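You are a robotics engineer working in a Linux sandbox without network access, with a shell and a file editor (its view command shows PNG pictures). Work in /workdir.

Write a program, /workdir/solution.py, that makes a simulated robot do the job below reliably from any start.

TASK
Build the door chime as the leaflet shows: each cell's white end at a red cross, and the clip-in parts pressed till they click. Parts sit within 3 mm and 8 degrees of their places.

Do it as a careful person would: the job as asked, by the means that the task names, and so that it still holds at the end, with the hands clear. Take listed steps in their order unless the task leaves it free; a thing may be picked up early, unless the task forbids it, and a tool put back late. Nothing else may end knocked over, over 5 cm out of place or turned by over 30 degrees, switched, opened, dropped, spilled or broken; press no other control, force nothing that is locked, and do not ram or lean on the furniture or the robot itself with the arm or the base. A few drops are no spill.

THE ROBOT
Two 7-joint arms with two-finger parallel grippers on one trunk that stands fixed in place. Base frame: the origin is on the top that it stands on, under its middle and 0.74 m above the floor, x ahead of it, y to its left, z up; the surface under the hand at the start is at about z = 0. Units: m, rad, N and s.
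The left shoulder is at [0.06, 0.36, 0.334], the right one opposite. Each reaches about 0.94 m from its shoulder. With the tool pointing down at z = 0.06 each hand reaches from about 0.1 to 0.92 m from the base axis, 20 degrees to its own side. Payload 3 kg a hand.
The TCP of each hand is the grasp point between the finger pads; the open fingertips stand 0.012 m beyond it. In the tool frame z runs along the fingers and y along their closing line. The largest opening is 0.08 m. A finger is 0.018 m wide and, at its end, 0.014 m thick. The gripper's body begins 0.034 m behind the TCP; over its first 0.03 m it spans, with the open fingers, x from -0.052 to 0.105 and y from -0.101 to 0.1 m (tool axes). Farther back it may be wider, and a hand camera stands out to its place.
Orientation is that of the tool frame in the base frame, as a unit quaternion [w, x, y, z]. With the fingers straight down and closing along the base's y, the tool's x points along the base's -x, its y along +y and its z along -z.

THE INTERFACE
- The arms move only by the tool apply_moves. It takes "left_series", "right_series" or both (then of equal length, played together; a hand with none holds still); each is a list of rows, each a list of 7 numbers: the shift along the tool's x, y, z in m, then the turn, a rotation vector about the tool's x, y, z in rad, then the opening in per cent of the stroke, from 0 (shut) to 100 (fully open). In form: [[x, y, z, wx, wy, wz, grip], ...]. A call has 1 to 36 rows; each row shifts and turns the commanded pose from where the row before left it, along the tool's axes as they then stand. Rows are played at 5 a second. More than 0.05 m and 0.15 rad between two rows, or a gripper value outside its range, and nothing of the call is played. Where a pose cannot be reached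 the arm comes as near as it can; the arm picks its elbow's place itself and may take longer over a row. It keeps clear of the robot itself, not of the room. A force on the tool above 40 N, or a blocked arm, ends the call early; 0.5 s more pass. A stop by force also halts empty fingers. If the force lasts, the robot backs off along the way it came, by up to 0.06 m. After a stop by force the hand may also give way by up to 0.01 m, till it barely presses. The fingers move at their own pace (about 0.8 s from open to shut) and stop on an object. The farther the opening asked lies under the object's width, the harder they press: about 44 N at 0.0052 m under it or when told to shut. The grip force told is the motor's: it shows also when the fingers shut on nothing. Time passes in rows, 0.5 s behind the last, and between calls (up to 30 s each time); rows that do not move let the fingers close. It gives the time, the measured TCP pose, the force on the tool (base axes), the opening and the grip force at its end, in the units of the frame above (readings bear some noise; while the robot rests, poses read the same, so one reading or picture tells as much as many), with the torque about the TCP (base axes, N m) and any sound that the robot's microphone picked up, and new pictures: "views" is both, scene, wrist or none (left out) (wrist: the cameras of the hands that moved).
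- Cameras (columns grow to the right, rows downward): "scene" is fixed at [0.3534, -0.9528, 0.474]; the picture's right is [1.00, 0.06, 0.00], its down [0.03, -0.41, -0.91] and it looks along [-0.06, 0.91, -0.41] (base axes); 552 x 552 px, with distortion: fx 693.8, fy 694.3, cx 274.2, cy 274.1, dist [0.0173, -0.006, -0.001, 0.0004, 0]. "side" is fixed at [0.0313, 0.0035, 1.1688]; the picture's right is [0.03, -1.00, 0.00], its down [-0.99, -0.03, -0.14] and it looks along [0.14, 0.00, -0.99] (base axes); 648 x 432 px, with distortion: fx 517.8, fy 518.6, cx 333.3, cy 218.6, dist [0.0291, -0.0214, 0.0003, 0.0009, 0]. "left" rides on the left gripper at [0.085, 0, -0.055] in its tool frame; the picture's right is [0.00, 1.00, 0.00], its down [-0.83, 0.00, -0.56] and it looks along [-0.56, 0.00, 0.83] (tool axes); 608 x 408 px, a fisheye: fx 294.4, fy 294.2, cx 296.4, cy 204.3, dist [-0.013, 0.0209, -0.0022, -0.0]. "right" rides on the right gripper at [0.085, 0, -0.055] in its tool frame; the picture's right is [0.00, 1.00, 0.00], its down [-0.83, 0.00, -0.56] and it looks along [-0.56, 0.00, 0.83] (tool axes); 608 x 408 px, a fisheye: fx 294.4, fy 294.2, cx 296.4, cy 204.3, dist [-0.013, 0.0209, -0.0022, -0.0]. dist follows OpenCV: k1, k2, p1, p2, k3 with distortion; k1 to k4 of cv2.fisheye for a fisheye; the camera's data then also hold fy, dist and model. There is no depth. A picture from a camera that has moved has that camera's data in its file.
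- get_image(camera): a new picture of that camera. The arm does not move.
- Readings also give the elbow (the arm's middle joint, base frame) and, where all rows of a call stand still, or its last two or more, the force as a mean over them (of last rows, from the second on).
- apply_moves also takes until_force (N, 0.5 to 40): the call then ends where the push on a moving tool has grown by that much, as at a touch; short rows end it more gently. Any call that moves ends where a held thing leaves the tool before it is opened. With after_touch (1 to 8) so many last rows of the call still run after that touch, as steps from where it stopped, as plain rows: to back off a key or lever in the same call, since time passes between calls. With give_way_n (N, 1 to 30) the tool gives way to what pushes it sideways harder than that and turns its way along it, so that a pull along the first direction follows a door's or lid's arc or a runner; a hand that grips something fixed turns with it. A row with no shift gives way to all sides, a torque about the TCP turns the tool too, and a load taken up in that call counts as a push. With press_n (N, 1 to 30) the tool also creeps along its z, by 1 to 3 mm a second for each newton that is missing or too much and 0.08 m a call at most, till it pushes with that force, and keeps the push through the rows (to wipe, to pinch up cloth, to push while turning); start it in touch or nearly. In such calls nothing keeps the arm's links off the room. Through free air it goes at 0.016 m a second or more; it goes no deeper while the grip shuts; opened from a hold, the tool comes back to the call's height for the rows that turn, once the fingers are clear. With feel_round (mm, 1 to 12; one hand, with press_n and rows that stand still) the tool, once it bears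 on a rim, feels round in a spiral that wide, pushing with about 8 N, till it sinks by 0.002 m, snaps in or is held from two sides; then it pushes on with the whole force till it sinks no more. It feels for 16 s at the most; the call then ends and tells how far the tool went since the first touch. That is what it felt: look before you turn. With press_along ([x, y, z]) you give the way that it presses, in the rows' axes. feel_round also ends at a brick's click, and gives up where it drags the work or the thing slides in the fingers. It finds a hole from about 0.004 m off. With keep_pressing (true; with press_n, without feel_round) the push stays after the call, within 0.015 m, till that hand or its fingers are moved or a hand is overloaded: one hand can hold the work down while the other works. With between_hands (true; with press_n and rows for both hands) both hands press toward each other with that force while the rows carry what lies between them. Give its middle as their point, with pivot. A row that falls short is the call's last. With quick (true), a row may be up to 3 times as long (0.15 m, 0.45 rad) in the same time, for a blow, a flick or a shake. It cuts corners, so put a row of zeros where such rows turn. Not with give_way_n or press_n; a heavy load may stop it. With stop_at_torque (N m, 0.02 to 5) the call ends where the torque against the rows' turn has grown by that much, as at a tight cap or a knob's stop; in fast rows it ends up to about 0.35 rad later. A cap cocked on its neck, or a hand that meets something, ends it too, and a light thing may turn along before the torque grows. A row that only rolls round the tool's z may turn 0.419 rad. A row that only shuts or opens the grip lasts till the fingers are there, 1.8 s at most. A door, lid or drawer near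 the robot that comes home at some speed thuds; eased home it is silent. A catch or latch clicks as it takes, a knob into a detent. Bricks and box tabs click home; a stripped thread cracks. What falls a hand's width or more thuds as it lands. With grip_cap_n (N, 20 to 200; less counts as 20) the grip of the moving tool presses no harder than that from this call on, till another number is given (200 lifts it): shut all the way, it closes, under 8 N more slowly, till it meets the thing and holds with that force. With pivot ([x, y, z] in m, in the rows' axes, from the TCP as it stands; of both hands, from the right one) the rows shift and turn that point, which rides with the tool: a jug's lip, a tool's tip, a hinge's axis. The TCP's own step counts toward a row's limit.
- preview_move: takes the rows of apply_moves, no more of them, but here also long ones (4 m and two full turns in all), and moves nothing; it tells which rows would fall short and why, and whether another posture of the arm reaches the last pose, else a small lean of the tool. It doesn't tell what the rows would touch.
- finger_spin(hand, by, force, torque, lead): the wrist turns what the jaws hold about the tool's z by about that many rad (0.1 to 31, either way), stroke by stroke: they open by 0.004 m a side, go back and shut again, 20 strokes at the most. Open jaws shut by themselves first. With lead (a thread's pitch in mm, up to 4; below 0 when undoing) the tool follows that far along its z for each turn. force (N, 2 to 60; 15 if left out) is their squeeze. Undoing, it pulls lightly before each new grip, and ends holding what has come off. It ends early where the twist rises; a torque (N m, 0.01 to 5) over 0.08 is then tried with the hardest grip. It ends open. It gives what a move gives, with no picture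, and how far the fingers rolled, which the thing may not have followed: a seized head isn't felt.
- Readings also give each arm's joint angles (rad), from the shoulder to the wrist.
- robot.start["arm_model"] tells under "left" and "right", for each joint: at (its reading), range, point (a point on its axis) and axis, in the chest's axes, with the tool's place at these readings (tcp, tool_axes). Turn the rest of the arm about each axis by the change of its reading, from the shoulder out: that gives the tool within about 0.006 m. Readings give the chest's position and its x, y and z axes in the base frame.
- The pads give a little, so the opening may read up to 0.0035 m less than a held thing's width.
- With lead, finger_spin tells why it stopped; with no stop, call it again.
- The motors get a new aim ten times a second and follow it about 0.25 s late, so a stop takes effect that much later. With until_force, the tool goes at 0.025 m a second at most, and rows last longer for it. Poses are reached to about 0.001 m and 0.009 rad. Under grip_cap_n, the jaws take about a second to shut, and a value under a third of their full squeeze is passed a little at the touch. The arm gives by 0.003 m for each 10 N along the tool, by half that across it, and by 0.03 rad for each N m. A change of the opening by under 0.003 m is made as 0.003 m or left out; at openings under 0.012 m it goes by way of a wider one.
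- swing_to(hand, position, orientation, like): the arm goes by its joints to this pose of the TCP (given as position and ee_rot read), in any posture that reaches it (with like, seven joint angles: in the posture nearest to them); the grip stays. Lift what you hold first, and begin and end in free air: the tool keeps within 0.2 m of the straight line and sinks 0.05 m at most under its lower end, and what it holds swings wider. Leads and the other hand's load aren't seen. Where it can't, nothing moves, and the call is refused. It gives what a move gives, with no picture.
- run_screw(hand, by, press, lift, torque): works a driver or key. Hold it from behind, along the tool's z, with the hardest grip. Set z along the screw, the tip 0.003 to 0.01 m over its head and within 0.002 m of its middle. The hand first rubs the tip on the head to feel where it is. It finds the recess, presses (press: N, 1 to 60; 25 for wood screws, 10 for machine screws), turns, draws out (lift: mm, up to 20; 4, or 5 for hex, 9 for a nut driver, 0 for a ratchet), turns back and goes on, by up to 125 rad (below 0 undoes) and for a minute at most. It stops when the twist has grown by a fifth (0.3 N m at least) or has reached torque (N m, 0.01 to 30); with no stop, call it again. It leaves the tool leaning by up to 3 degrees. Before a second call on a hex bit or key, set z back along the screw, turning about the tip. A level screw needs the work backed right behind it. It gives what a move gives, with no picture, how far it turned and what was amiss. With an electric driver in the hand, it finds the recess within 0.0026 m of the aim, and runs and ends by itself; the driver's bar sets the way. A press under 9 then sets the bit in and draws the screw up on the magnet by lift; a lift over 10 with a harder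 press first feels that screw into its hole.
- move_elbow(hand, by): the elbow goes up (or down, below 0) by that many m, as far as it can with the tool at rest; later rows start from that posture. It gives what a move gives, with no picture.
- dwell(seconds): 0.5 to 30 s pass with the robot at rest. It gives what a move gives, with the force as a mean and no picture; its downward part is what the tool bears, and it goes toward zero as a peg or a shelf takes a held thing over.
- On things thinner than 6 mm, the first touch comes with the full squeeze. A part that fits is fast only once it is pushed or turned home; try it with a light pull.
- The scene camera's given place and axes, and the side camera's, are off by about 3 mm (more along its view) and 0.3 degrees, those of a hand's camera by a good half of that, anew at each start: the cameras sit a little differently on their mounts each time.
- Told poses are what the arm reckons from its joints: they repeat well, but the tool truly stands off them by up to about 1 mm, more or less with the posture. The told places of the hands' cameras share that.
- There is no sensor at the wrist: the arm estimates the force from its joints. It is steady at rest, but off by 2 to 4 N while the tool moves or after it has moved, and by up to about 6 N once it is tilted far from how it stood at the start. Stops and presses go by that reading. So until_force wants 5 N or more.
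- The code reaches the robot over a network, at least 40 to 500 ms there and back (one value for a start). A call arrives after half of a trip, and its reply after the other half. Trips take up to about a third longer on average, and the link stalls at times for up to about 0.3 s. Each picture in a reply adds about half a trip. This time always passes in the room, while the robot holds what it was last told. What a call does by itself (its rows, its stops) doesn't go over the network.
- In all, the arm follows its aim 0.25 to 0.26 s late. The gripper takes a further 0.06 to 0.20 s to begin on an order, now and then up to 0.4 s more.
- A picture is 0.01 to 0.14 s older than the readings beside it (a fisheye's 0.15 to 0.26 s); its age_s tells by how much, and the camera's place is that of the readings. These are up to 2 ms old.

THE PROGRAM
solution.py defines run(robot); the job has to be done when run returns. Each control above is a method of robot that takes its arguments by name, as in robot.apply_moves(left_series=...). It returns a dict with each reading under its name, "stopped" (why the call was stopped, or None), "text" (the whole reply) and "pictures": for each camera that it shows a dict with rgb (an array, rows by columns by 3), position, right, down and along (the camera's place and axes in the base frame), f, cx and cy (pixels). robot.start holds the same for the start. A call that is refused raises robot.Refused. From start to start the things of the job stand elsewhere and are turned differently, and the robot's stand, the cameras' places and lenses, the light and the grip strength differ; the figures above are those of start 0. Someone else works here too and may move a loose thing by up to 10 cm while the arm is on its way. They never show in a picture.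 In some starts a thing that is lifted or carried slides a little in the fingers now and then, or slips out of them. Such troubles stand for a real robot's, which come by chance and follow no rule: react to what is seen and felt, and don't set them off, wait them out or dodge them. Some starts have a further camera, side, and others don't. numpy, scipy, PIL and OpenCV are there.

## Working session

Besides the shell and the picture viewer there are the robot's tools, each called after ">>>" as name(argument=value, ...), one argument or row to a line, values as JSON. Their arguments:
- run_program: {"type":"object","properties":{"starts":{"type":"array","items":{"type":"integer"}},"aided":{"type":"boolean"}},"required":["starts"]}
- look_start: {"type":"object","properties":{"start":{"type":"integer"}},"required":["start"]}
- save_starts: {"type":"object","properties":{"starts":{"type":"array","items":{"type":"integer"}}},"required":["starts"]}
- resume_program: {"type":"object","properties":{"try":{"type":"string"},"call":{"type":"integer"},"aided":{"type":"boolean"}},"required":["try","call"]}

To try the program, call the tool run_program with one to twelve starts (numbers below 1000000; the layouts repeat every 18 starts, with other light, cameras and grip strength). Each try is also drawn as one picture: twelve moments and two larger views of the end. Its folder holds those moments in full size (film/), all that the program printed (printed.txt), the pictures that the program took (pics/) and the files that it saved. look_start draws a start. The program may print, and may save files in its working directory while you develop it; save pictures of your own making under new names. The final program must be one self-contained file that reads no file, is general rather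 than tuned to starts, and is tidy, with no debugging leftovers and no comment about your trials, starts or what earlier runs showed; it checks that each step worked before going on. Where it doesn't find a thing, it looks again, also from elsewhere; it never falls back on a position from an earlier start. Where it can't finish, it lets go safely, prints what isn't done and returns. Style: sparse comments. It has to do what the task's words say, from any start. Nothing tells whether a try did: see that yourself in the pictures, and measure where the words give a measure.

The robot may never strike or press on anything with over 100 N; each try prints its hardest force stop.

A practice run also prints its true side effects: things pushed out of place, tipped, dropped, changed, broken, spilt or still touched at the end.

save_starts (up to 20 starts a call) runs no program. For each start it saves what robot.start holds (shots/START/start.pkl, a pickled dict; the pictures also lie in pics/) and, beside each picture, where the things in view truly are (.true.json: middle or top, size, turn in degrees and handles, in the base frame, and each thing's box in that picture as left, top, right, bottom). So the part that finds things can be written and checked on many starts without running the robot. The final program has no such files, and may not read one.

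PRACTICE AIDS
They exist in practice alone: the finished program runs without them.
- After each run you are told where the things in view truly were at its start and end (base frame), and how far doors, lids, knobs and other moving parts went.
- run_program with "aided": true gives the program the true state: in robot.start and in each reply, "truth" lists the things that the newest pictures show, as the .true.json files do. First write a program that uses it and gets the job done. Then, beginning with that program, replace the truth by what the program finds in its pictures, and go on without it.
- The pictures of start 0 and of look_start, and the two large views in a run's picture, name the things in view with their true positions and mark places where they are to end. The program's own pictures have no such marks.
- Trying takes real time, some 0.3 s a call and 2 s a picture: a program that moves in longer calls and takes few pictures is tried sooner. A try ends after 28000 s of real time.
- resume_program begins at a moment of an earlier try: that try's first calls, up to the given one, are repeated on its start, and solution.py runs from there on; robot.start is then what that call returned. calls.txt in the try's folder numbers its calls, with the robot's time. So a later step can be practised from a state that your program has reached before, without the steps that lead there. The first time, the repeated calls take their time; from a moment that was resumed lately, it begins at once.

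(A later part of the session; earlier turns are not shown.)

```bash
cd /workdir; cat src/h_bench.py; cat dev.py; cat runs/025_start113/log.txt | cut -c1-220 | head -60; ls runs/025_start113
```

```text
# ---------------------------------------------------------------- what is where

class Part:
    """A loose part. checked: seen from close by; sigma: how its pose may vary; jammed: it stands too high in its seat.

    in_hand: its pose in the holding tool's frame; shown: that pose as the hand's camera last had it."""

    def __init__(self, kind, pose, sigma=ON_TABLE):
        self.kind, self.pose, self.sigma = kind, pose, sigma
        self.checked, self.jammed, self.setbacks = False, False, 0
        self.in_hand = self.shown = None

    @property
    def centre(self):
        return apply(self.pose, self.kind.centre)

    @property
    def on_edge(self):
        """Whether it is a bar that stands upright, as in its rack."""
        return self.kind in BARS and self.pose[2, 2] > 0.9

    @property
    def fallen(self):
        return self.kind in BARS and not self.on_edge

    def headroom(self, tool):
        """How far a tool has to rise from that pose for its fingers to be clear of the part."""
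        return max(RISE, apply(self.pose, self.kind.shape.corners)[:, 2].max() + 0.03 - tool[2, 3])

    def distance(self, place):
        return bulk_box(self.kind.shape, self.pose).distances(place[None]).min()


def bulk_box(shape, pose, margin=0.0):
    return Boxes.around([(shape.corners.min(0), shape.corners.max(0))], pose, margin)


def leaflet_boxes(pose):
    """The leaflet's sloping front, its back, and the wall behind the table; before it is found, wherever these may be."""
    if pose is None:
        return Boxes.around([((0.42, -2, 0), (1.5, 2, 0.27)), ((0.69, -2, 0), (1.5, 2, 2))])
    slope = pose @ frame(axes=rot(np.arctan2(265, 145) * EX))
    return (Boxes.around([((-0.21, 0, -0.05), (0.21, 0.302, 0))], slope)
            + Boxes.around([((-0.21, 0.06, 0), (0.21, 0.195, 0.1)), ((-0.21, 0.1, 0), (0.21, 0.195, 0.17))], pose)
            + Boxes.around([((0.11, -2, 0), (0.5, 2, 2))], frame(apply(pose, (0, 0.0965, 0)))))


def holder_boxes(part):
    """The tray under a cell, or the rack under a bar."""
    if part.kind is CELL:
        return Boxes.around([((-0.045, -0.02, -TRAY_FLOOR), (0.045, 0.02, 0.006))], part.pose)
    blocks = [((x - 0.009, -0.027, -RACK_FLOOR), (x + 0.009, 0.027, 0.009)) for x in (0.05, -0.05)]
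    return Boxes.around(blocks + [((-0.05, -0.027, -RACK_FLOOR), (0.05, 0.027, 0))], part.pose)


class Bench:
    """All that is known about the things on the table."""

    def __init__(self, robot):
        self.arms = [Arm(robot, side) for side in ("left", "right")]
        self.plate = self.leaflet = self.free = self.last_aim = None
        self.last_seen, self.refuted = {}, []
        self.loose, self.seated, self.holders = [], [], []
        self.clutter = [Boxes.around([((0.1, -2, 0), (1.5, 2, 0.06))])]

    def built(self):
        return [] if self.plate is None else [(PLATE, self.plate)] + [(kind.shape, self.plate @ seat) for kind, seat in self.seated]

    def scene(self, without=None):
        """The (shape, pose) of each known thing."""
        things = self.built() + [(part.kind.shape, part.pose) for part in self.loose if part is not without]
        things += [(arm.held.kind.shape, arm.pose @ arm.held.in_hand) for arm in self.arms if arm.held and arm.held is not without]
        return things + ([] if self.leaflet is None else [(LEAFLET, self.leaflet)])

    def room(self, arm, without=None, planning=False):
        detail = bulk = sum(self.holders + self.clutter, Boxes.around([]))
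        other = self.other(arm)
        things = [(shape, pose, 0.0) for shape, pose in self.built()]
        things += [(other.held.kind.shape, other.pose @ other.held.in_hand, 3 * MM)] if other.held else []
        things += [(part.kind.shape, part.pose, (1 if part.checked else 3) * MM) for part in self.loose if part is not without]
        for shape, pose, margin in things:
            detail, bulk = detail + Boxes.around(shape.bounds, pose, margin), bulk + bulk_box(shape, pose, margin)
        return Room(arm.chain, detail, bulk, leaflet_boxes(self.leaflet), other.chain.links(other.parking if planning else other.angles), planning)

    def other(self, arm):
        return self.arms[1 - self.arms.index(arm)]

    def arms_for(self, place):
        """The arms, the one that works more easily at that place first."""
        return sorted(self.arms, key=lambda arm: arm.strain(place) + 0.08 * arm.parked())

    def spots(self, room, near):
        """Free places on the table at which to put a part down: the handiest first, then two that suit both arms."""
        clearance = room.bulk.distances(self.free + 0.02 * EZ).min(1)
        least, most = np.sort([arm.strain(self.free) for arm in self.arms], 0)
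        cramped = np.maximum(0.2 - TRUNK.distances(self.free + 0.02 * EZ).min(1), 0) - np.minimum(clearance, 0.13)
        spots = []
        for count, costs in ((6, least + 0.4 * np.linalg.norm(self.free - near, axis=1)), (8, most)):
            for index in np.argsort(costs + 3 * cramped):
                if clearance[index] > 0.06 and len(spots) < count and all(np.linalg.norm(self.free[index] - spot) > 0.12 for spot in spots):
                    spots.append(self.free[index])
        return spots

    def missing(self):
        """The kinds of which fewer parts are known than the chime has."""
        known = [part.kind for part in self.loose + [arm.held for arm in self.arms if arm.held]] + [kind for kind, _ in self.seated]
        return [kind for kind, count in KIT.items() if known.count(kind) < count]

    def clearances(self, places, parts=()):
        """How far places on the table are from the robot, the leaflet, the plate and those parts; 0 if out of reach."""
        boxes = TRUNK + leaflet_boxes(self.leaflet) + bulk_box(PLATE, self.plate)
        boxes = sum([bulk_box(part.kind.shape, part.pose) for part in parts], boxes)
        near = (np.linalg.norm(places - self.plate[:3, 3], axis=-1) < 0.8) & (places[..., 0] > 0.03)
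        clearances = np.zeros(near.shape)
        for box in range(len(boxes.centres)):
            distances = boxes[[box]].distances(places[near] * [1, 1, 0] + 0.01 * EZ)[:, 0]
            clearances[near] = np.minimum(clearances[near], distances) if box else distances
        return clearances

    def chart_table(self, views):
        """Finds the parts, what holds them, the other things that stand about, and the free places."""
        self.clutter = []
        self.notice_bars(views)
        self.notice(views)
        self.holders = [holder_boxes(part) for part in self.loose if part.kind is CELL or part.on_edge]
        chart = table_chart()
        wood, shown = bare(views, chart.points, [(LEAFLET, self.leaflet)])
        self.clutter = find_clutter(chart, shown & ~wood & (self.clearances(chart.points, self.loose) > 0.015))
        free = chart.morph(chart.morph(wood, cv2.MORPH_CLOSE, 0.024), cv2.MORPH_ERODE, 0.1)
        free &= (np.linalg.norm(chart.points - self.plate[:3, 3], axis=-1) < 0.62) & (chart.points[..., 0] > 0.1)
        self.free = chart.points[::10, ::10][free[::10, ::10]]

    def misleads(self, places):
        """Whether a closer look has twice found nothing there."""
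        return np.sum([np.linalg.norm((places - other)[..., :2], axis=-1) < 0.035 for other in self.refuted], 0) > 1

    def notice_bars(self, views):
        """Adds the bars that the views show standing in their rack."""
        for kind in BARS:
            chart = table_chart(RACK_FLOOR + 2 * kind.body[2])
            allowed = (self.clearances(chart.points, self.loose) > 0.02) & (np.linalg.norm(chart.points - self.plate[:3, 3], axis=-1) < 0.65)
            score, top = find_top(views, kind, chart, np.arange(0, 180, 1.5), [(LEAFLET, self.leaflet)], allowed)
            if score > 0.35:
                self.loose.append(Part(kind, top @ under_top(kind)))

    def worth_a_look(self, places):
        """Where on the table a fallen bar may lie."""
        x, y, _ = np.moveaxis(places - self.plate[:3, 3], -1, 0)
        return (np.abs(y) < 0.66) & (x < 0.45) & (places[..., 0] > 0) & ~self.misleads(places)

    def notice_fallen_bar(self, view, kind, near):
        score, middle = spot_bar(view, kind, near, self.scene(), self.worth_a_look)
        note('spot', score, middle[:3, 3], np.arctan2(middle[1, 0], middle[0, 0]) / DEG)
        if score > 0.55:
            self.loose.append(Part(kind, flattened(kind, middle @ frame(-kind.centre)), ASKEW))

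    def gone(self, view, part):
        points = apply(part.pose, part.kind.centre + part.kind.body * (np.indices((5, 5, 5)).reshape(3, -1).T - 2) / 3)
        sights, pixels = points - view.pose[:3, 3], view.project(points)
        depth, behind, _ = view.render(unit(sights), self.scene(part))
        seen = view.covers(pixels) & (behind != UNKNOWN) & (depth > np.linalg.norm(sights, axis=1))
        columns, rows = np.round(pixels[seen]).astype(int).T
        own = np.isin(view.paints[rows, columns], part.kind.shape.paint)
        return seen.mean() > 0.7 and np.linalg.norm(sights[0]) < 0.45 and own.mean() < 0.04

    def on_plate(self, place):
        return bulk_box(PLATE, self.plate).distances(place[None] * [1, 1, 0] + MM * EZ).min() == 0

    def supports(self, kind, place):
        """The heights at which a part may lie there, each with how level it then lies."""
        foot = place[None] * [1, 1, 0]
        if self.on_plate(place):
            return [(floor, ASKEW) for floor in (2 * MM, PLATE_TOP + 3 * MM, PLATE_TOP + 15 * MM, PLATE_TOP + 30 * MM)]
        in_tray = kind is CELL and (not self.holders or any(holder.distances(foot).min() == 0 for holder in self.holders))
        return [(TRAY_FLOOR * in_tray, ON_TABLE), (4 * MM, ASKEW)]

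    def recognise(self, views, paint, place, without=None):
        """The sighting of a part of that paint which explains the views best, or None."""
        sightings = []
        for kind in [kind for kind in KIT if kind.paint == paint]:
            for floor, sigma in self.supports(kind, place):
                if not any(sighting.kind is kind and sighting.quality > 0.7 for sighting in sightings):
                    sighting = identify(views, kind, place, self.scene(without), floor, sigma, without and without.pose)
                    sightings += [sighting] if sighting and sighting.good() else []
        return max(sightings, key=lambda sighting: sighting.worth, default=None)

    def notice(self, views, anything=False):
        """Forgets the parts that the views show to be gone, and adds those that they show anew: the missing ones, or any."""
        def wanted():
            return [kind for kind in KIT if kind not in BARS and (anything or kind in self.missing())]
        self.loose = [part for part in self.loose if part.kind in BARS or not any(self.gone(view, part) for view in views)]
        hints, tried = [], []
        for view in views if wanted() else []:
            expected = view.expected(self.scene())
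            for kind in wanted():
                fallen = [np.unique(kind.shape.paint)] * (kind in self.last_seen)
                hints += [(distance, place, kind.paint, view) for paints in [[kind.paint], *fallen] for distance, place in blobs(view, kind, paints, expected)]
        for distance, place, paint, view in sorted(hints, key=lambda hint: (hint[2] == GREY, hint[0])):
            taken = [TRUNK] + [bulk_box(part.kind.shape, part.pose, 7 * MM) for part in self.loose if paint in (part.kind.paint, GREY)]
            taken += self.clutter if distance > 0.25 else []
            if (paint not in [kind.paint for kind in wanted()] or np.linalg.norm(place - self.plate[:3, 3]) > 0.7 or self.misleads(place)
                    or any(boxes.distances(place[None]).min() < 5 * MM for boxes in taken)
                    or any(seen is view and np.linalg.norm(place - other) < 0.01 for other, seen in tried)):
                continue
            tried.append((place, view))
            sighting = self.recognise([view], paint, place)
            if sighting and (paint in [kind.paint for kind in self.missing()] or (sighting.sigma is ON_TABLE and sighting.quality > 0.7)):
                self.loose.append(Part(sighting.kind, sighting.pose, sighting.sigma))
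import glob,os,pickle,sys
_g={}
def load_src(parts='abcdefghijkl'):
    code=''.join(open(f).read() for f in sorted(glob.glob('/workdir/src/*.py')) if os.path.basename(f)[0] in parts)
    open('/tmp/S.py','w').write(code)
    sys.path.insert(0,'/tmp'); sys.dont_write_bytecode=True
    import S; return S
S=load_src()
globals().update({k:v for k,v in vars(S).items() if not k.startswith('__')})
def pic(f):
    d=pickle.load(open(f,'rb')); return list(d['pictures'].values())[0]
def save(f,im): cv2.imwrite(f,np.ascontiguousarray(np.clip(im,0,255).astype(np.uint8)[...,::-1]))
def draw(view,items,k=3,centre=None,size=(200,150),gamma=0.8,raw=False):
    """items: (outline,pose)"""
    if centre is None: x0,y0,size=0,0,view.image.shape[1::-1]
    else: x0,y0=int(centre[0]-size[0]/2),int(centre[1]-size[1]/2)
    M=np.array([[k,0,-x0*k+(k-1)/2],[0,k,-y0*k+(k-1)/2]],float)
    im=cv2.warpAffine(view.image,M,(int(size[0]*k),int(size[1]*k)),flags=cv2.INTER_CUBIC)
    im=(255*(np.clip(im,0,255)/255)**gamma).astype(np.uint8)
    for o,pose in items:
        p=view.project(apply(pose,o.points))@M[:,:2].T+M[:,2]
        ok=np.ones(len(p),bool) if raw else (np.abs(o.misfit(pose))<1)&(o.strength>0.2)
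        for q,g in zip(p,ok): cv2.circle(im,(int(q[0]*16),int(q[1]*16)),14,(0,255,255) if g else (255,0,255),-1,cv2.LINE_AA,4)
    return im
def grid(ims,n):
    ims=list(ims)
    while len(ims)%n: ims.append(ims[0]*0)
    return np.vstack([np.hstack(ims[i:i+n]) for i in range(0,len(ims),n)])
np.set_printoptions(precision=2,suppress=True,linewidth=160)
def loadv(f):
    d=pickle.load(open(f,'rb')); v=View.__new__(View); v.image=d['image'].astype(np.float32)
    for k in ('focal','centre','dist','tool','mount'): setattr(v,k,d[k])
    v.hand=hand_shape(d['width']); v.d=d; return v
KINDS={k.name:k for k in KIT}
def scene_of(v,skip=None):
    d=v.d; L=[(PLATE,d['plate'])]+[(KINDS[n].shape,d['plate']@s) for n,s in d['seated']]+[(KINDS[n].shape,p) for i,(n,p) in enumerate(d['loose']) if i!=skip]
    return L
def overlay(v,shape,poses,others,k=4,size=(130,110)):
    c=v.project(apply(poses[0],shape.middle)); out=[draw(v,[],k,c,size,0.6)]
    for p in poses:
        o=Outline(v,shape,p,others,3.0); o.search(p,2); out.append(draw(v,[(o,p)],k,c,size,0.6))
    return out
def mm(s): return '[%s | %s]'%(' '.join('%5.1f'%x for x in s[:3]*1e3),' '.join('%5.1f'%x for x in s[3:]/DEG))
   7.3   [v000] right real 24 cpu 1
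   8.8   [v001] right real 29 cpu 1
  10.9   [v002] right real 37 cpu 1
  12.4   [v003] right real 44 cpu 1
  18.7   [v004] left real 62 cpu 1
  20.2   [v005] left real 70 cpu 1
  22.3   [v006] left real 78 cpu 1
  23.8   [v007] left real 83 cpu 1
  37.2   [v008] right real 129 cpu 9
  38.7   [v009] right real 134 cpu 9
  40.8   [v010] right real 141 cpu 9
  42.3   [v011] right real 147 cpu 9
  48.6   [v012] left real 165 cpu 9
  50.1   [v013] left real 169 cpu 9
  52.2   [v014] left real 175 cpu 9
  53.7   [v015] left real 180 cpu 10
  69.6   [v016] right real 238 cpu 21
  71.0   [v017] right real 242 cpu 21
  73.2   [v018] right real 248 cpu 21
  74.7   [v019] right real 253 cpu 21
  80.2   [v020] left real 265 cpu 21
  81.7   [v021] left real 270 cpu 21
  83.8   [v022] left real 276 cpu 21
  85.3   [v023] left real 282 cpu 21
  85.3 PRINT Stopped, as the back plate or the leaflet is not to be seen. Not fitted: coil, coil, terminal block, cell, cell, strap, long resonator, short resonator, bar mount, bar mount, bar mount, bar mount, long tone 
calls.txt
film
film.png
log.txt
pics
printed.txt
solution.py
v000.pkl
v001.pkl
v002.pkl
v003.pkl
v004.pkl
v005.pkl
v006.pkl
v007.pkl
v008.pkl
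v009.pkl
v010.pkl
v011.pkl
v012.pkl
v013.pkl
v014.pkl
v015.pkl
v016.pkl
v017.pkl
v018.pkl
v019.pkl
v020.pkl
v021.pkl
v022.pkl
v023.pkl
```

```bash
cd /workdir; cat src/c_view.py; grep RESULT /tmp/o2.txt; cat show2.py
```

```text
# ---------------------------------------------------------------- pictures

FIXED = 1e-6


def tone(colours):
    """Log colour with the brightness played down, so that shade counts less than paint."""
    logs = np.log(np.maximum(colours, 0) + 14)
    return logs - 0.55 * logs.mean(-1, keepdims=True)


def paint_cost(colours, paint):
    """How unlike the paint the colours are, allowing for any shade from a bright top to a dim side."""
    top, side = tone(SHADES[paint, 0]), tone(SHADES[paint, 1])
    away, run = tone(colours) - top, side - top
    share = np.clip(np.sum(away * run, -1) / (np.sum(run ** 2, -1) + 1e-9), -0.4, 1.4)
    return np.where(paint == UNKNOWN, 0.3, np.linalg.norm(away - share[..., None] * run, axis=-1))


@functools.cache
def paint_table():
    """The likeliest paint for each colour, in steps of four."""
    colours = np.indices((64, 64, 64)).transpose(1, 2, 3, 0) * 4 + 1.5
    return np.argmin([paint_cost(colours, paint) for paint in range(len(PAINTS))], 0).astype(np.uint8)


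def balanced(image):
    red, green, blue = np.log(image[::4, ::4].reshape(-1, 3) + 1).T
    wood = (green > 3.8) & (np.abs(red - green - 0.27) < 0.2) & (np.abs(green - blue - 0.5) < 0.25)
    if wood.sum() < 200:
        return image
    return image * (SHADES[WOOD, 0] / np.median(image[::4, ::4].reshape(-1, 3)[wood], 0)).astype(np.float32)


class View:
    """One picture from a hand's fisheye camera."""

    def __init__(self, picture, tool, opening, mount):
        self.image = balanced(picture["rgb"].astype(np.float32))
        self.focal = np.array([picture["f"], picture["fy"]])
        self.centre = np.array([picture["cx"], picture["cy"]])
        self.dist = np.array(picture["dist"], float)
        self.tool, self.hand, self.mount = tool, hand_shape(opening), mount

    @property
    def pose(self):
        return self.tool @ self.mount

    def paints(self):
        """The paint that each pixel seems to have."""
        colours = np.clip(cv2.GaussianBlur(self.image, (0, 0), 0.8), 0, 255).astype(int) // 4
        return paint_table()[colours[..., 0], colours[..., 1], colours[..., 2]]

    def wood(self):
        red, green, blue = np.log(cv2.GaussianBlur(self.image, (0, 0), 0.8) + 1).transpose(2, 0, 1)
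        wood = (np.abs(red - green - 0.29) < 0.14) & (np.abs(green - blue + 0.4 * green - 2.5) < 0.21)
        return cv2.morphologyEx(wood.astype(np.float32), cv2.MORPH_OPEN, np.ones((5, 5), np.uint8))

    def expected(self, scene):
        """The paint that the scene would show at each pixel."""
        height, width = self.image.shape[:2]
        pixels = np.stack(np.meshgrid(np.arange(1, width, 4) + 0.5, np.arange(1, height, 4) + 0.5), -1)
        paints = self.render(self.rays(pixels.reshape(-1, 2)), scene)[1].reshape(pixels.shape[:2]) * self.covers(pixels)
        return cv2.resize(paints.astype(np.uint8), (width, height), interpolation=cv2.INTER_NEAREST)

    def bend(self, angle):
        return angle * np.polyval(np.r_[self.dist[::-1], 1], angle ** 2)

    def project(self, points):
        local = apply(inverse(self.pose), points)
        radius = np.linalg.norm(local[..., :2], axis=-1) + 1e-12
        scale = self.bend(np.arctan2(radius, local[..., 2])) / radius
        return self.centre + self.focal * local[..., :2] * scale[..., None]

    def rays(self, pixels):
        flat = (pixels - self.centre) / self.focal
        radius = np.linalg.norm(flat, axis=-1) + 1e-12
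        angle = radius.copy()
        for _ in range(4):
            angle -= self.bend(angle) - radius
        return np.concatenate([flat * (np.sin(angle) / radius)[..., None], np.cos(angle)[..., None]], -1) @ self.pose[:3, :3].T

    def covers(self, pixels, border=3):
        size = np.array(self.image.shape[1::-1])
        return (np.all((pixels > border) & (pixels < size - 1 - border), -1)
                & (np.linalg.norm((pixels - self.centre) / self.focal, axis=-1) < 1.0))

    def sample(self, pixels, image=None):
        grid = pixels.astype(np.float32).reshape(len(pixels), -1, 2)
        colours = cv2.remap(self.image if image is None else image, grid, None, cv2.INTER_CUBIC, borderMode=cv2.BORDER_REPLICATE)
        return colours.reshape(*pixels.shape[:-1], -1)

    def render(self, rays, scene):
        """Depth, paint and colour of what each ray meets: the table, the hand, or one of the scene's (shape, pose)."""
        origin = self.pose[:3, 3]
        depth = origin[2] / np.maximum(-rays[:, 2], 1e-6)
        paint, rise = np.where(depth < 1.0, WOOD, UNKNOWN), np.ones(len(rays))
        for shape, pose in scene + [(self.hand, self.tool)]:
            reach, face = shape.cast(apply(inverse(pose), origin), rays @ pose[:3, :3])
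            nearer = reach < depth + 8 * MM * (paint == WOOD)
            depth[nearer], paint[nearer], rise[nearer] = reach[nearer], shape.paint[face[nearer]], shape.planes[face[nearer], :3] @ pose[2, :3]
        return depth, paint, shaded(paint, rise)

    def render_over(self, rays, shape, pose, behind):
        """Draws one more shape into a rendering; also tells which rays meet it."""
        depth, paint, colour = behind
        reach, face = shape.cast(apply(inverse(pose), self.pose[:3, 3]), rays @ pose[:3, :3])
        met = reach < depth + np.where(paint == UNKNOWN, 0, 4 * MM)
        own = shaded(shape.paint[face], shape.planes[face, :3] @ pose[2, :3])
        return np.where(met, reach, np.inf), np.where(met, shape.paint[face], paint), np.where(met[:, None], own, colour), met


def shaded(paint, rise):
    return SHADES[paint, 1] + (SHADES[paint, 0] - SHADES[paint, 1]) * np.clip(rise, 0, 1)[:, None]


class Outline:
    """The edges of a shape that a view should show, and where the picture has them."""

    def __init__(self, view, shape, pose, others, spacing=4.0):
        self.view = view
        origin = view.pose[:3, 3]
        pixel = np.linalg.norm(apply(pose, shape.middle) - origin) / view.focal[0]
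        points, runs = shape.edge_points(spacing * pixel)
        keep = view.covers(view.project(apply(pose, points)), 6)
        points, runs = points[keep], runs[keep]
        rays = apply(pose, points) - origin
        across = unit(np.cross(runs @ pose[:3, :3].T, rays))
        behind = view.render(unit(rays), others)
        sides = [view.render_over(unit(rays + across * side * 2e-5), shape, pose, behind) for side in (1, -1)]
        (depth_a, paint_a, colour_a, met_a), (depth_b, paint_b, colour_b, met_b) = sides
        inward = across @ pose[:3, :3] * (1.0 * met_a - met_b)[:, None]
        points = points + inward * shape.bevel * np.median(np.abs(inward), 1, keepdims=True)
        contrast = tone(colour_a) - tone(colour_b)
        keep = np.abs(np.minimum(depth_a, depth_b) - np.linalg.norm(rays, axis=1)) < 1.2 * MM
        keep &= (np.linalg.norm(contrast, axis=1) > 0.2) & (paint_a != UNKNOWN) & (paint_b != UNKNOWN)
        self.points, self.fold, self.contrast = points[keep], (paint_a == paint_b)[keep], unit(contrast[keep])
        self.own_side, self.own_paint = met_a[keep], np.where(met_a, paint_a, paint_b)[keep]
        here = apply(pose, self.points)
        run = unit(view.project(here + runs[keep] @ pose[:3, :3].T * 1e-4) - view.project(here))
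        self.normals = run[:, ::-1] * [1, -1]
        self.normals *= np.sign(np.sum(self.normals * (view.project(here + across[keep] * 1e-4) - view.project(here)), 1))[:, None]

    def search(self, pose, reach):
        """Looks along each normal, up to reach pixels, for the strongest step of the expected kind."""
        start = self.view.project(apply(pose, self.points))
        self.found, self.strength = start, np.zeros(len(start))
        if not len(start):
            return
        offsets = np.arange(-reach - 2.5, reach + 2.6, 0.5)
        line = start[:, None] + self.normals[:, None] * offsets[:, None]
        run = self.normals[:, None, ::-1] * [1, -1]
        colours = sum(self.view.sample(line + run * side) for side in (-1, 0, 1)) / 3
        inside = np.where(self.own_side[:, None, None], colours[:, 8:], colours[:, :-8])
        offsets, tones, colours = offsets[4:-4], tone(colours), colours[:, 2:-2]
        change, broad = tones[:, 6:-2] - tones[:, 2:-6], tones[:, 8:] - tones[:, :-8]
        likeness = np.clip(np.einsum("snkc,nc->snk", unit(np.array([change, broad])), self.contrast).max(0) * 2, 0, 1)
        likeness *= np.clip(2 - paint_cost(inside, self.own_paint[:, None]) / 0.35, 0, 1)
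        light = 130 * (np.maximum(colours, 0) / 130) ** 1.5
        slope = np.linalg.norm(light[:, 4:] - light[:, :-4], axis=2)
        middle = slope[:, 1:-1]
        peak = (middle >= slope[:, :-2]) & (middle > slope[:, 2:])
        worth = peak * np.sqrt(middle * np.linalg.norm(change, axis=2)[:, 1:-1]) * likeness[:, 1:-1]
        best = np.argmax(worth * np.exp(-0.5 * (offsets[1:-1] / reach) ** 2), 1)
        rows = np.arange(len(best))
        before, top, after = (slope[rows, best + k] for k in range(3))
        offset = offsets[best + 1] + 0.25 * (after - before) / np.maximum(2 * top - before - after, 1e-6) * (worth[rows, best] > 0)
        self.found = start + self.normals * offset[:, None]
        self.strength = np.clip((worth[rows, best] - 0.4) / 1.6, 0, 1) * np.where(self.fold, 0.5, 1)

    def misfit(self, pose):
        return np.sum((self.view.project(apply(pose, self.points)) - self.found) * self.normals, 1)


def robust_step(misfits, count, weights, scale, pull, sigma):
    """One Gauss-Newton step for misfits(step) in pixels; pull +- sigma is what the step should be otherwise."""
    now = misfits(np.zeros(count))
    slopes = np.stack([(misfits(step) - now) / 1e-5 for step in np.eye(count) * 1e-5], 1)
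    step = np.zeros(count)
    for _ in range(4):
        weight = weights / (1 + ((now + slopes @ step) / scale) ** 2) ** 2 / scale ** 2
        normal = slopes.T @ (slopes * weight[:, None]) + np.diag(sigma ** -2.0)
        step = np.linalg.solve(normal, pull / sigma ** 2 - slopes.T @ (weight * now))
    return step


def outlines_of(views, pieces, pose, others):
    """The outlines of a thing made of (shape, seat) pieces, with their points in the thing's own frame."""
    placed = [(shape, pose @ seat) for shape, seat in pieces]
    for view, (index, (shape, seat)) in itertools.product(views, enumerate(pieces)):
        outline = Outline(view, *placed[index], others + placed[:index] + placed[index + 1:])
        outline.points = apply(seat, outline.points)
        yield outline


def fit(views, shape, pose, others, sigma, reaches=(6, 3, 2), axes=np.eye(3), riders=()):
    """Refines a pose on the pictures' edges. sigma: how far it may shift along and turn about the given axes.

    Returns the pose, and the share of the expected edges that the pictures show."""
    start, basis, sigma = pose, np.kron(np.eye(2), axes), np.array(sigma, float)
    for reach in reaches:
        outlines = list(outlines_of(views, [(shape, np.eye(4)), *riders], pose, others))
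        for _ in range(2):
            for outline in outlines:
                outline.search(pose, reach)
            weights = np.concatenate([outline.strength for outline in outlines])
            if len(weights) < 8:
                return pose, 0.0

            def misfits(step):
                return np.concatenate([outline.misfit(nudged(pose, basis @ step)) for outline in outlines])
            pull = basis.T @ step_between(pose, start)
            pose = nudged(pose, basis @ robust_step(misfits, 6, weights, reach / 2, pull, sigma))
    plain = ~np.concatenate([outline.fold for outline in outlines])
    shown = (np.abs(misfits(np.zeros(6))) < 1) * np.minimum(2 * weights, 1)
    return pose, float(shown[plain].sum() / max(plain.sum(), 8))


def calibrate(views, plate, others):
    """Fits the camera's place on its hand, and the plate's place and turn, to views of the plate from several sides."""
    mount, moved = views[0].mount, np.zeros(9)
    sigma = np.array([5 * MM, 5 * MM, FIXED, FIXED, FIXED, 0.05] + 3 * [2 * MM])

    def misfits(step):
        for view in views:
            view.mount = shifted(mount, (moved + step)[6:])
        return np.concatenate([outline.misfit(nudged(plate, (moved + step)[:6])) for outline in outlines])

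    for reach in (8, 5, 3, 2):
        outlines = [Outline(view, PLATE, nudged(plate, moved[:6]), others, 8.0) for view in views]
        for outline in outlines:
            outline.search(nudged(plate, moved[:6]), reach)
        moved = moved + robust_step(misfits, 9, np.concatenate([outline.strength for outline in outlines]), reach / 2, -moved, sigma)
        misfits(np.zeros(9))
    return views[0].mount, nudged(plate, moved[:6])
[12 d 3] RESULT 12 d 3 seated 14 clock 1200 real 134 {'no way': 3, 'refused': 12, 'again': 3, 'COLLISION': 1, 'FALL': 2, '[v': 128}
[0 d 1] RESULT 0 d 1 seated 14 clock 1464 real 285 {'again': 4, 'COLLISION': 1, 'FALL': 4, '[v': 138}
[1 dm 2] RESULT 1 dm 2 seated 14 clock 1024 real 144 {'again': 3, 'MOVED': 4, '[v': 120}
[2 ds 3] RESULT 2 ds 3 seated 14 clock 1508 real 142 {'no way': 3, 'refused': 12, 'preview': 2, 'again': 7, 'FALL': 4, 'SLIDE': 9, '[v': 151}
[4 dp 4] RESULT 4 dp 4 seated 14 clock 1080 real 124 {'again': 1, 'MOVED': 1, '[v': 123}
[6 dms 5] RESULT 6 dms 5 seated 14 clock 1451 real 155 {'preview': 8, 'again': 5, 'COLLISION': 1, 'FALL': 2, 'MOVED': 4, 'SLIDE': 7, '[v': 154}
[8 d 6] RESULT 8 d 6 seated 14 clock 1249 real 117 {'again': 2, 'COLLISION': 1, 'FALL': 2, '[v': 128}
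[9 dm 7] RESULT 9 dm 7 seated 14 clock 1152 real 109 {'again': 5, 'FALL': 2, 'MOVED': 4, '[v': 129}
[10 ds 8] RESULT 10 ds 8 seated 14 clock 1209 real 131 {'again': 1, 'COLLISION': 1, 'FALL': 1, 'SLIDE': 5, '[v': 123}
[11 d 9] RESULT 11 d 9 seated 14 clock 1090 real 98 {'again': 4, 'FALL': 4, '[v': 125}
[13 dm 10] RESULT 13 dm 10 seated 14 clock 1126 real 91 {'preview': 1, 'again': 3, 'FALL': 1, 'MOVED': 2, '[v': 126}
[14 d 11] RESULT 14 d 11 seated 14 clock 979 real 90 {'preview': 5, 'again': 1, 'FALL': 1, '[v': 116}
[15 ds 12] RESULT 15 ds 12 seated 14 clock 1212 real 112 {'again': 5, 'FALL': 5, 'SLIDE': 7, '[v': 145}
[16 d 13] RESULT 16 d 13 seated 14 clock 1365 real 111 {'no way': 6, 'preview': 64, 'again': 5, 'COLLISION': 1, 'FALL': 2, '[v': 133}
[17 dmp 14] RESULT 17 dmp 14 seated 14 clock 1320 real 123 {'preview': 1, 'again': 11, 'FALL': 1, 'MOVED': 11, '[v': 155}
from dev import *
import sys
ims=[]
for a in sys.argv[1:]:
    run,fs=a.split(':')
    for f in fs.split(','):
        v=loadv(f'runs/{run.replace("s","_start")}/v{int(f):03d}.pkl'); im=draw(v,[],1,gamma=0.9); cv2.putText(im,run+' '+f,(5,25),0,.8,(0,255,255),2); ims.append(im)
save('v/a.png',grid(ims,3))
```

```bash
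cd /workdir; export OMP_NUM_THREADS=1; python show2.py 025s113:0,1,2,3,4,5,6,7,12; cat src/j_work.py | sed -n 1,200p
```

```text
# ---------------------------------------------------------------- looking about

CLOSE = ((0.16, 0), (0.21, 0), (0.2, 25), (0.2, -20), (0.22, 50), (0.28, 0), (0.3, 30), (0.3, 55), (0.3, -20), (0.42, 20))
WIDE = ((0.3, 25), (0.3, 0), (0.3, 55), (0.42, 20), (0.45, 0), (0.4, -10))
ACROSS = ((0.22, 0), (0.22, 50), (0.28, 0), (0.3, 55), (0.24, 35), (0.24, -20), (0.3, 20), (0.42, 20))
OVERVIEW = ((0.57, 0.47, 0.46, 10), (0.28, 0.47, 0.41, 34), (0.28, 0.15, 0.41, 34), (0.57, 0.15, 0.46, 10))
NEARLY_STILL = (3 * MM, 3 * MM, 0.5 * MM, FIXED, FIXED, 0.02)


def aimed(point, distance, lean, yaw):
    """The tool's pose at which its camera looks at a point from that distance."""
    axes = yawed(yaw, rot(lean * DEG * EY) @ DOWN)
    return frame(point - axes @ (CAMERA[:3, 3] + distance * CAMERA[:3, 2]), axes)


def heading(tool):
    return np.arctan2(-tool[0, 1], tool[1, 1])


def levelled(kind, pose, like):
    """The pose, lying as flat and as high as the other one."""
    up = up_axis(like)
    axes = Rotation.align_vectors([like[:3, :3] @ up], [pose[:3, :3] @ up])[0].as_matrix() @ pose[:3, :3]
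    return frame(np.r_[apply(pose, kind.centre)[:2], apply(like, kind.centre)[2]] - axes @ kind.centre, axes)


class Scout(Bench):
    """Takes the cameras about and keeps the bench up to date."""

    def park(self, arm):
        if not arm.parked():
            arm.swing_clear(self.room(arm), [arm.parking])

    def allows(self, arm, tool):
        """Whether the robot would let the tool go to a pose close to its body, and above it."""
        self.park(self.other(arm))
        return all("no clear posture" not in arm.preview([shifted(tool, height * EZ)]) for height in (0, RISE))

    def go(self, arm, goal, rise=0.0):
        self.park(self.other(arm))
        return arm.travel(self.room(arm), goal, rise)

    def look(self, point, stances=CLOSE, unlike=(), arms=None, across=None):
        """A view of a point from one of the stances (distance, lean), from another side than the given views.

        across: the frame of a bar, across whose length the camera is to look."""
        def fresh(tool, view):
            if across is not None:
                return np.linalg.norm(np.cross(sight_plane(tool @ CAMERA, across), sight_plane(view.pose, across))) > 0.42
            return gap(tool, view.tool)[1] > 1.0 and (len(unlike) > 1 or abs(np.sin(heading(tool) - heading(view.tool))) > 0.6)

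        def outlooks():
            hand = hand_boxes(0.08)
            turns = (0, 30, -30, 60, -60, 90, -90, 135, -135, 180) if across is None else (0, 180, 30, -30, 150, -150, 55, -55, 125, -125)
            for (distance, lean), arm in itertools.product(stances, arms or self.arms_for(point)):
                room, away = self.room(arm, planning=True), point - arm.chain.base[:3, 3]
                handy = np.arctan2(away[1], away[0]) if arm.parked() else heading(arm.pose)
                handy = handy if across is None else heading(across) + np.pi * (np.floor((handy - heading(across)) / np.pi) + 0.5)
                for turn in np.radians(turns):
                    tool = aimed(point, distance, lean, handy + turn)
                    if (all(fresh(tool, view) for view in unlike) and room.tool_gaps(tool[None], hand)[0] > 0.02
                            and entries(room, tool, 0.0, hand, easy=True)):
                        yield arm, tool
                        break
        for arm, tool in itertools.islice(outlooks(), 3):
            with contextlib.suppress(Trouble):
                arm.opening = 0.08
                return self.go(arm, tool)
        raise Trouble("no camera can be brought there")

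    def overview(self, arm, shift):
        """Views of this arm's half of the table from high up."""
        views, side = [], np.sign(arm.chain.base[1, 3])
        for x, y, distance, lean in OVERVIEW:
            with contextlib.suppress(Trouble):
                views.append(self.go(arm, aimed(np.array([x, side * y, 0]) + shift, distance, lean, 0)))
        return views

    def survey(self):
        for arm in self.arms:
            arm.draw_back()
        taken = {arm: [] for arm in self.arms[::-1]}
        for shift in ((0, 0, 0), (-0.04, 0.12, 0), (-0.04, -0.12, 0)):
            for arm in taken:
                taken[arm] += self.overview(arm, shift)
            views = sum(taken.values(), [])
            self.plate, self.leaflet = (find_plate(views), find_leaflet(views)) if views else (None, None)
            if self.plate is not None and self.leaflet is not None:
                break
        else:
            raise Trouble("the back plate or the leaflet is not to be seen")
        for arm in self.arms:
            self.tune(arm)
            for view in taken[arm]:
                view.mount = arm.mount
        leaflet = find_leaflet(views)
        self.leaflet = self.leaflet if leaflet is None else leaflet
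        self.chart_table(views)

    def tune(self, arm):
        """Finds how the camera really sits on this hand."""
        views = []
        for _ in range(3):
            with contextlib.suppress(Trouble):
                views.append(self.look(self.plate[:3, 3], ((0.2, 0), (0.24, 15), (0.28, 0), (0.3, 30)), views, [arm]))
        if len(views) > 1:
            arm.mount, self.plate = calibrate(views, self.plate, self.scene()[1:])

    def follow_plate(self, view, far=False):
        """The plate lies loose on its mat, so it is measured anew, with the parts that sit in it."""
        riders = [(kind.shape, seat) for kind, seat in self.seated if kind not in BARS]
        others = self.scene()[1 + len(riders):]
        for attempt in range(2 + far):
            pose = self.plate if attempt < 2 else find_moved_plate(view, self.plate)
            sigma, reaches = (ON_TABLE, (24, 12, 6, 3, 2)) if attempt else (NEARLY_STILL, (5, 3, 2))
            for _ in range(4):
                last, (pose, quality) = pose, fit([view], PLATE, pose, others, sigma, reaches, riders=riders)
                if gap(last, pose)[0] < MM:
                    break
            note('plate', step_between(self.plate, pose), quality)
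            if quality > 0.4:
                self.plate = frame((*pose[:2, 3], PLATE_TOP), yawed(np.arctan2(pose[1, 0], pose[0, 0])))
                return
        raise Trouble("the back plate is not where it was")

    def look_again(self, place):
        """Takes in what has changed round a place where something went wrong."""
        view = self.look(place * [1, 1, 0], WIDE)
        if np.linalg.norm((place - self.plate[:3, 3])[:2]) < 0.13:
            self.follow_plate(view, far=True)
        self.notice([view], anything=True)

    def search(self, kind, near):
        """Looks for a part: round where it was last seen, then at unknown small things, then all over the table."""
        ring = [near + 0.13 * np.array([np.cos(angle), np.sin(angle), 0]) for angle in YAWS[::4]]
        looks = [(near, WIDE), (near, CLOSE)] + [(place, WIDE) for place in ring]
        looks += [(boxes.centres[0] * [1, 1, 0], CLOSE) for boxes in self.clutter if boxes.halves.max() < 0.06 and self.clearances(boxes.centres)[0] > 0]
        looks += [(self.plate[:3, 3] + (x, y, 0), WIDE) for y in (0, 0.28, 0.52, -0.28, -0.52) for x in (-0.13, 0.08, 0.3)]
        views = []
        for place, stances in looks:
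            with contextlib.suppress(Trouble):
                views.append(self.look(place, stances, views[-1:] if stances is CLOSE else ()))
                self.notice(views[-1:])
                if kind in BARS:
                    self.notice_fallen_bar(views[-1], kind, place)
            if kind not in self.missing():
                return
        raise Trouble(f"no {kind.name} is to be seen")

    def locate(self, view, part):
        """Measures a part that lies about where it was seen last; tells whether it is there."""
        kind = part.kind
        if part.on_edge:
            chart = Chart(part.pose @ inverse(under_top(kind)), 0.125, 0.25 * MM)
            quality, top = find_top([view], kind, chart, np.arange(-3, 3.1, 0.25), self.scene(part), np.abs(chart.offsets[..., 1]) < 0.016)
            pose, found = top @ under_top(kind), quality > 0.3
        else:
            pose, quality = fit([view], kind.shape, part.pose, self.scene(part), ON_TABLE if part.fallen else part.sigma, (8, 4, 2))
            found = quality > 0.5
        note('locate', step_between(part.pose, pose), quality)
        if found:
            part.pose = pose
        return found or part.fallen

    def inspect_bar(self, part):
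        """Measures a bar: in one view if it stands as it stood, else in several views across it. Tells whether it is there."""
        if part.on_edge and part.sigma is ON_TABLE and self.locate(self.look(part.centre, CLOSE[2:]), part):
            return True
        kind, scene, views = part.kind, self.scene(part), []
        best = (0.3, levelled_about(part.centre, part.pose[:3, 0]))
        with contextlib.suppress(Trouble):
            while len(views) < 2 or (len(views) < 4 and best[0] > 0.4):
                views.append(self.look(best[1][:3, 3], ACROSS, views[-2:], across=best[1]))
                best = max(best, spot_bar(views[-1], kind, best[1][:3, 3], scene, self.worth_a_look), key=lambda option: option[0])
                note('bar', best[0], best[1][:3, 3], heading(best[1]) / DEG)
                pose = bar_pose(views, kind, best[1], scene) if len(views) > 1 else None
                if pose is not None:
                    part.pose, part.sigma = pose, ASKEW
                    note('bar pose', part.centre, np.arctan2(*part.pose[1::-1, 0]) / DEG, part.pose[2, 0] / DEG, part.pose[2, 2])
                    return True
        return False

    def inspect(self, part):
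        """Makes sure how a part lies, or forgets it."""
        views, place, seen = [], part.centre, False
        if part.kind in BARS:
            part.checked = part.checked or self.inspect_bar(part)
        while len(views) < 3 and not part.checked and part in self.loose and part.kind not in BARS:
            views.append(self.look(place, CLOSE, views))
            self.notice(views[-1:])
            sighting = self.recognise(views, part.kind.paint, place, part) if part in self.loose else None
            note('inspect', part.kind.name, sighting and (sighting.kind.name, up_axis(sighting.pose), sighting.quality, sighting.match, sighting.lead, sighting.sigma is ASKEW))
            if sighting:
                part.kind, part.pose, part.sigma, seen = sighting.kind, sighting.pose, sighting.sigma, True
                part.checked, place = sighting.lead > 0.04 and len(views) > (sighting.sigma is ASKEW), part.centre
            part.checked |= seen and len(views) == 3 and part in self.loose
        if part.checked:
            self.clutter = [boxes for boxes in self.clutter if boxes.distances(part.centre[None]).min() > 0]
```

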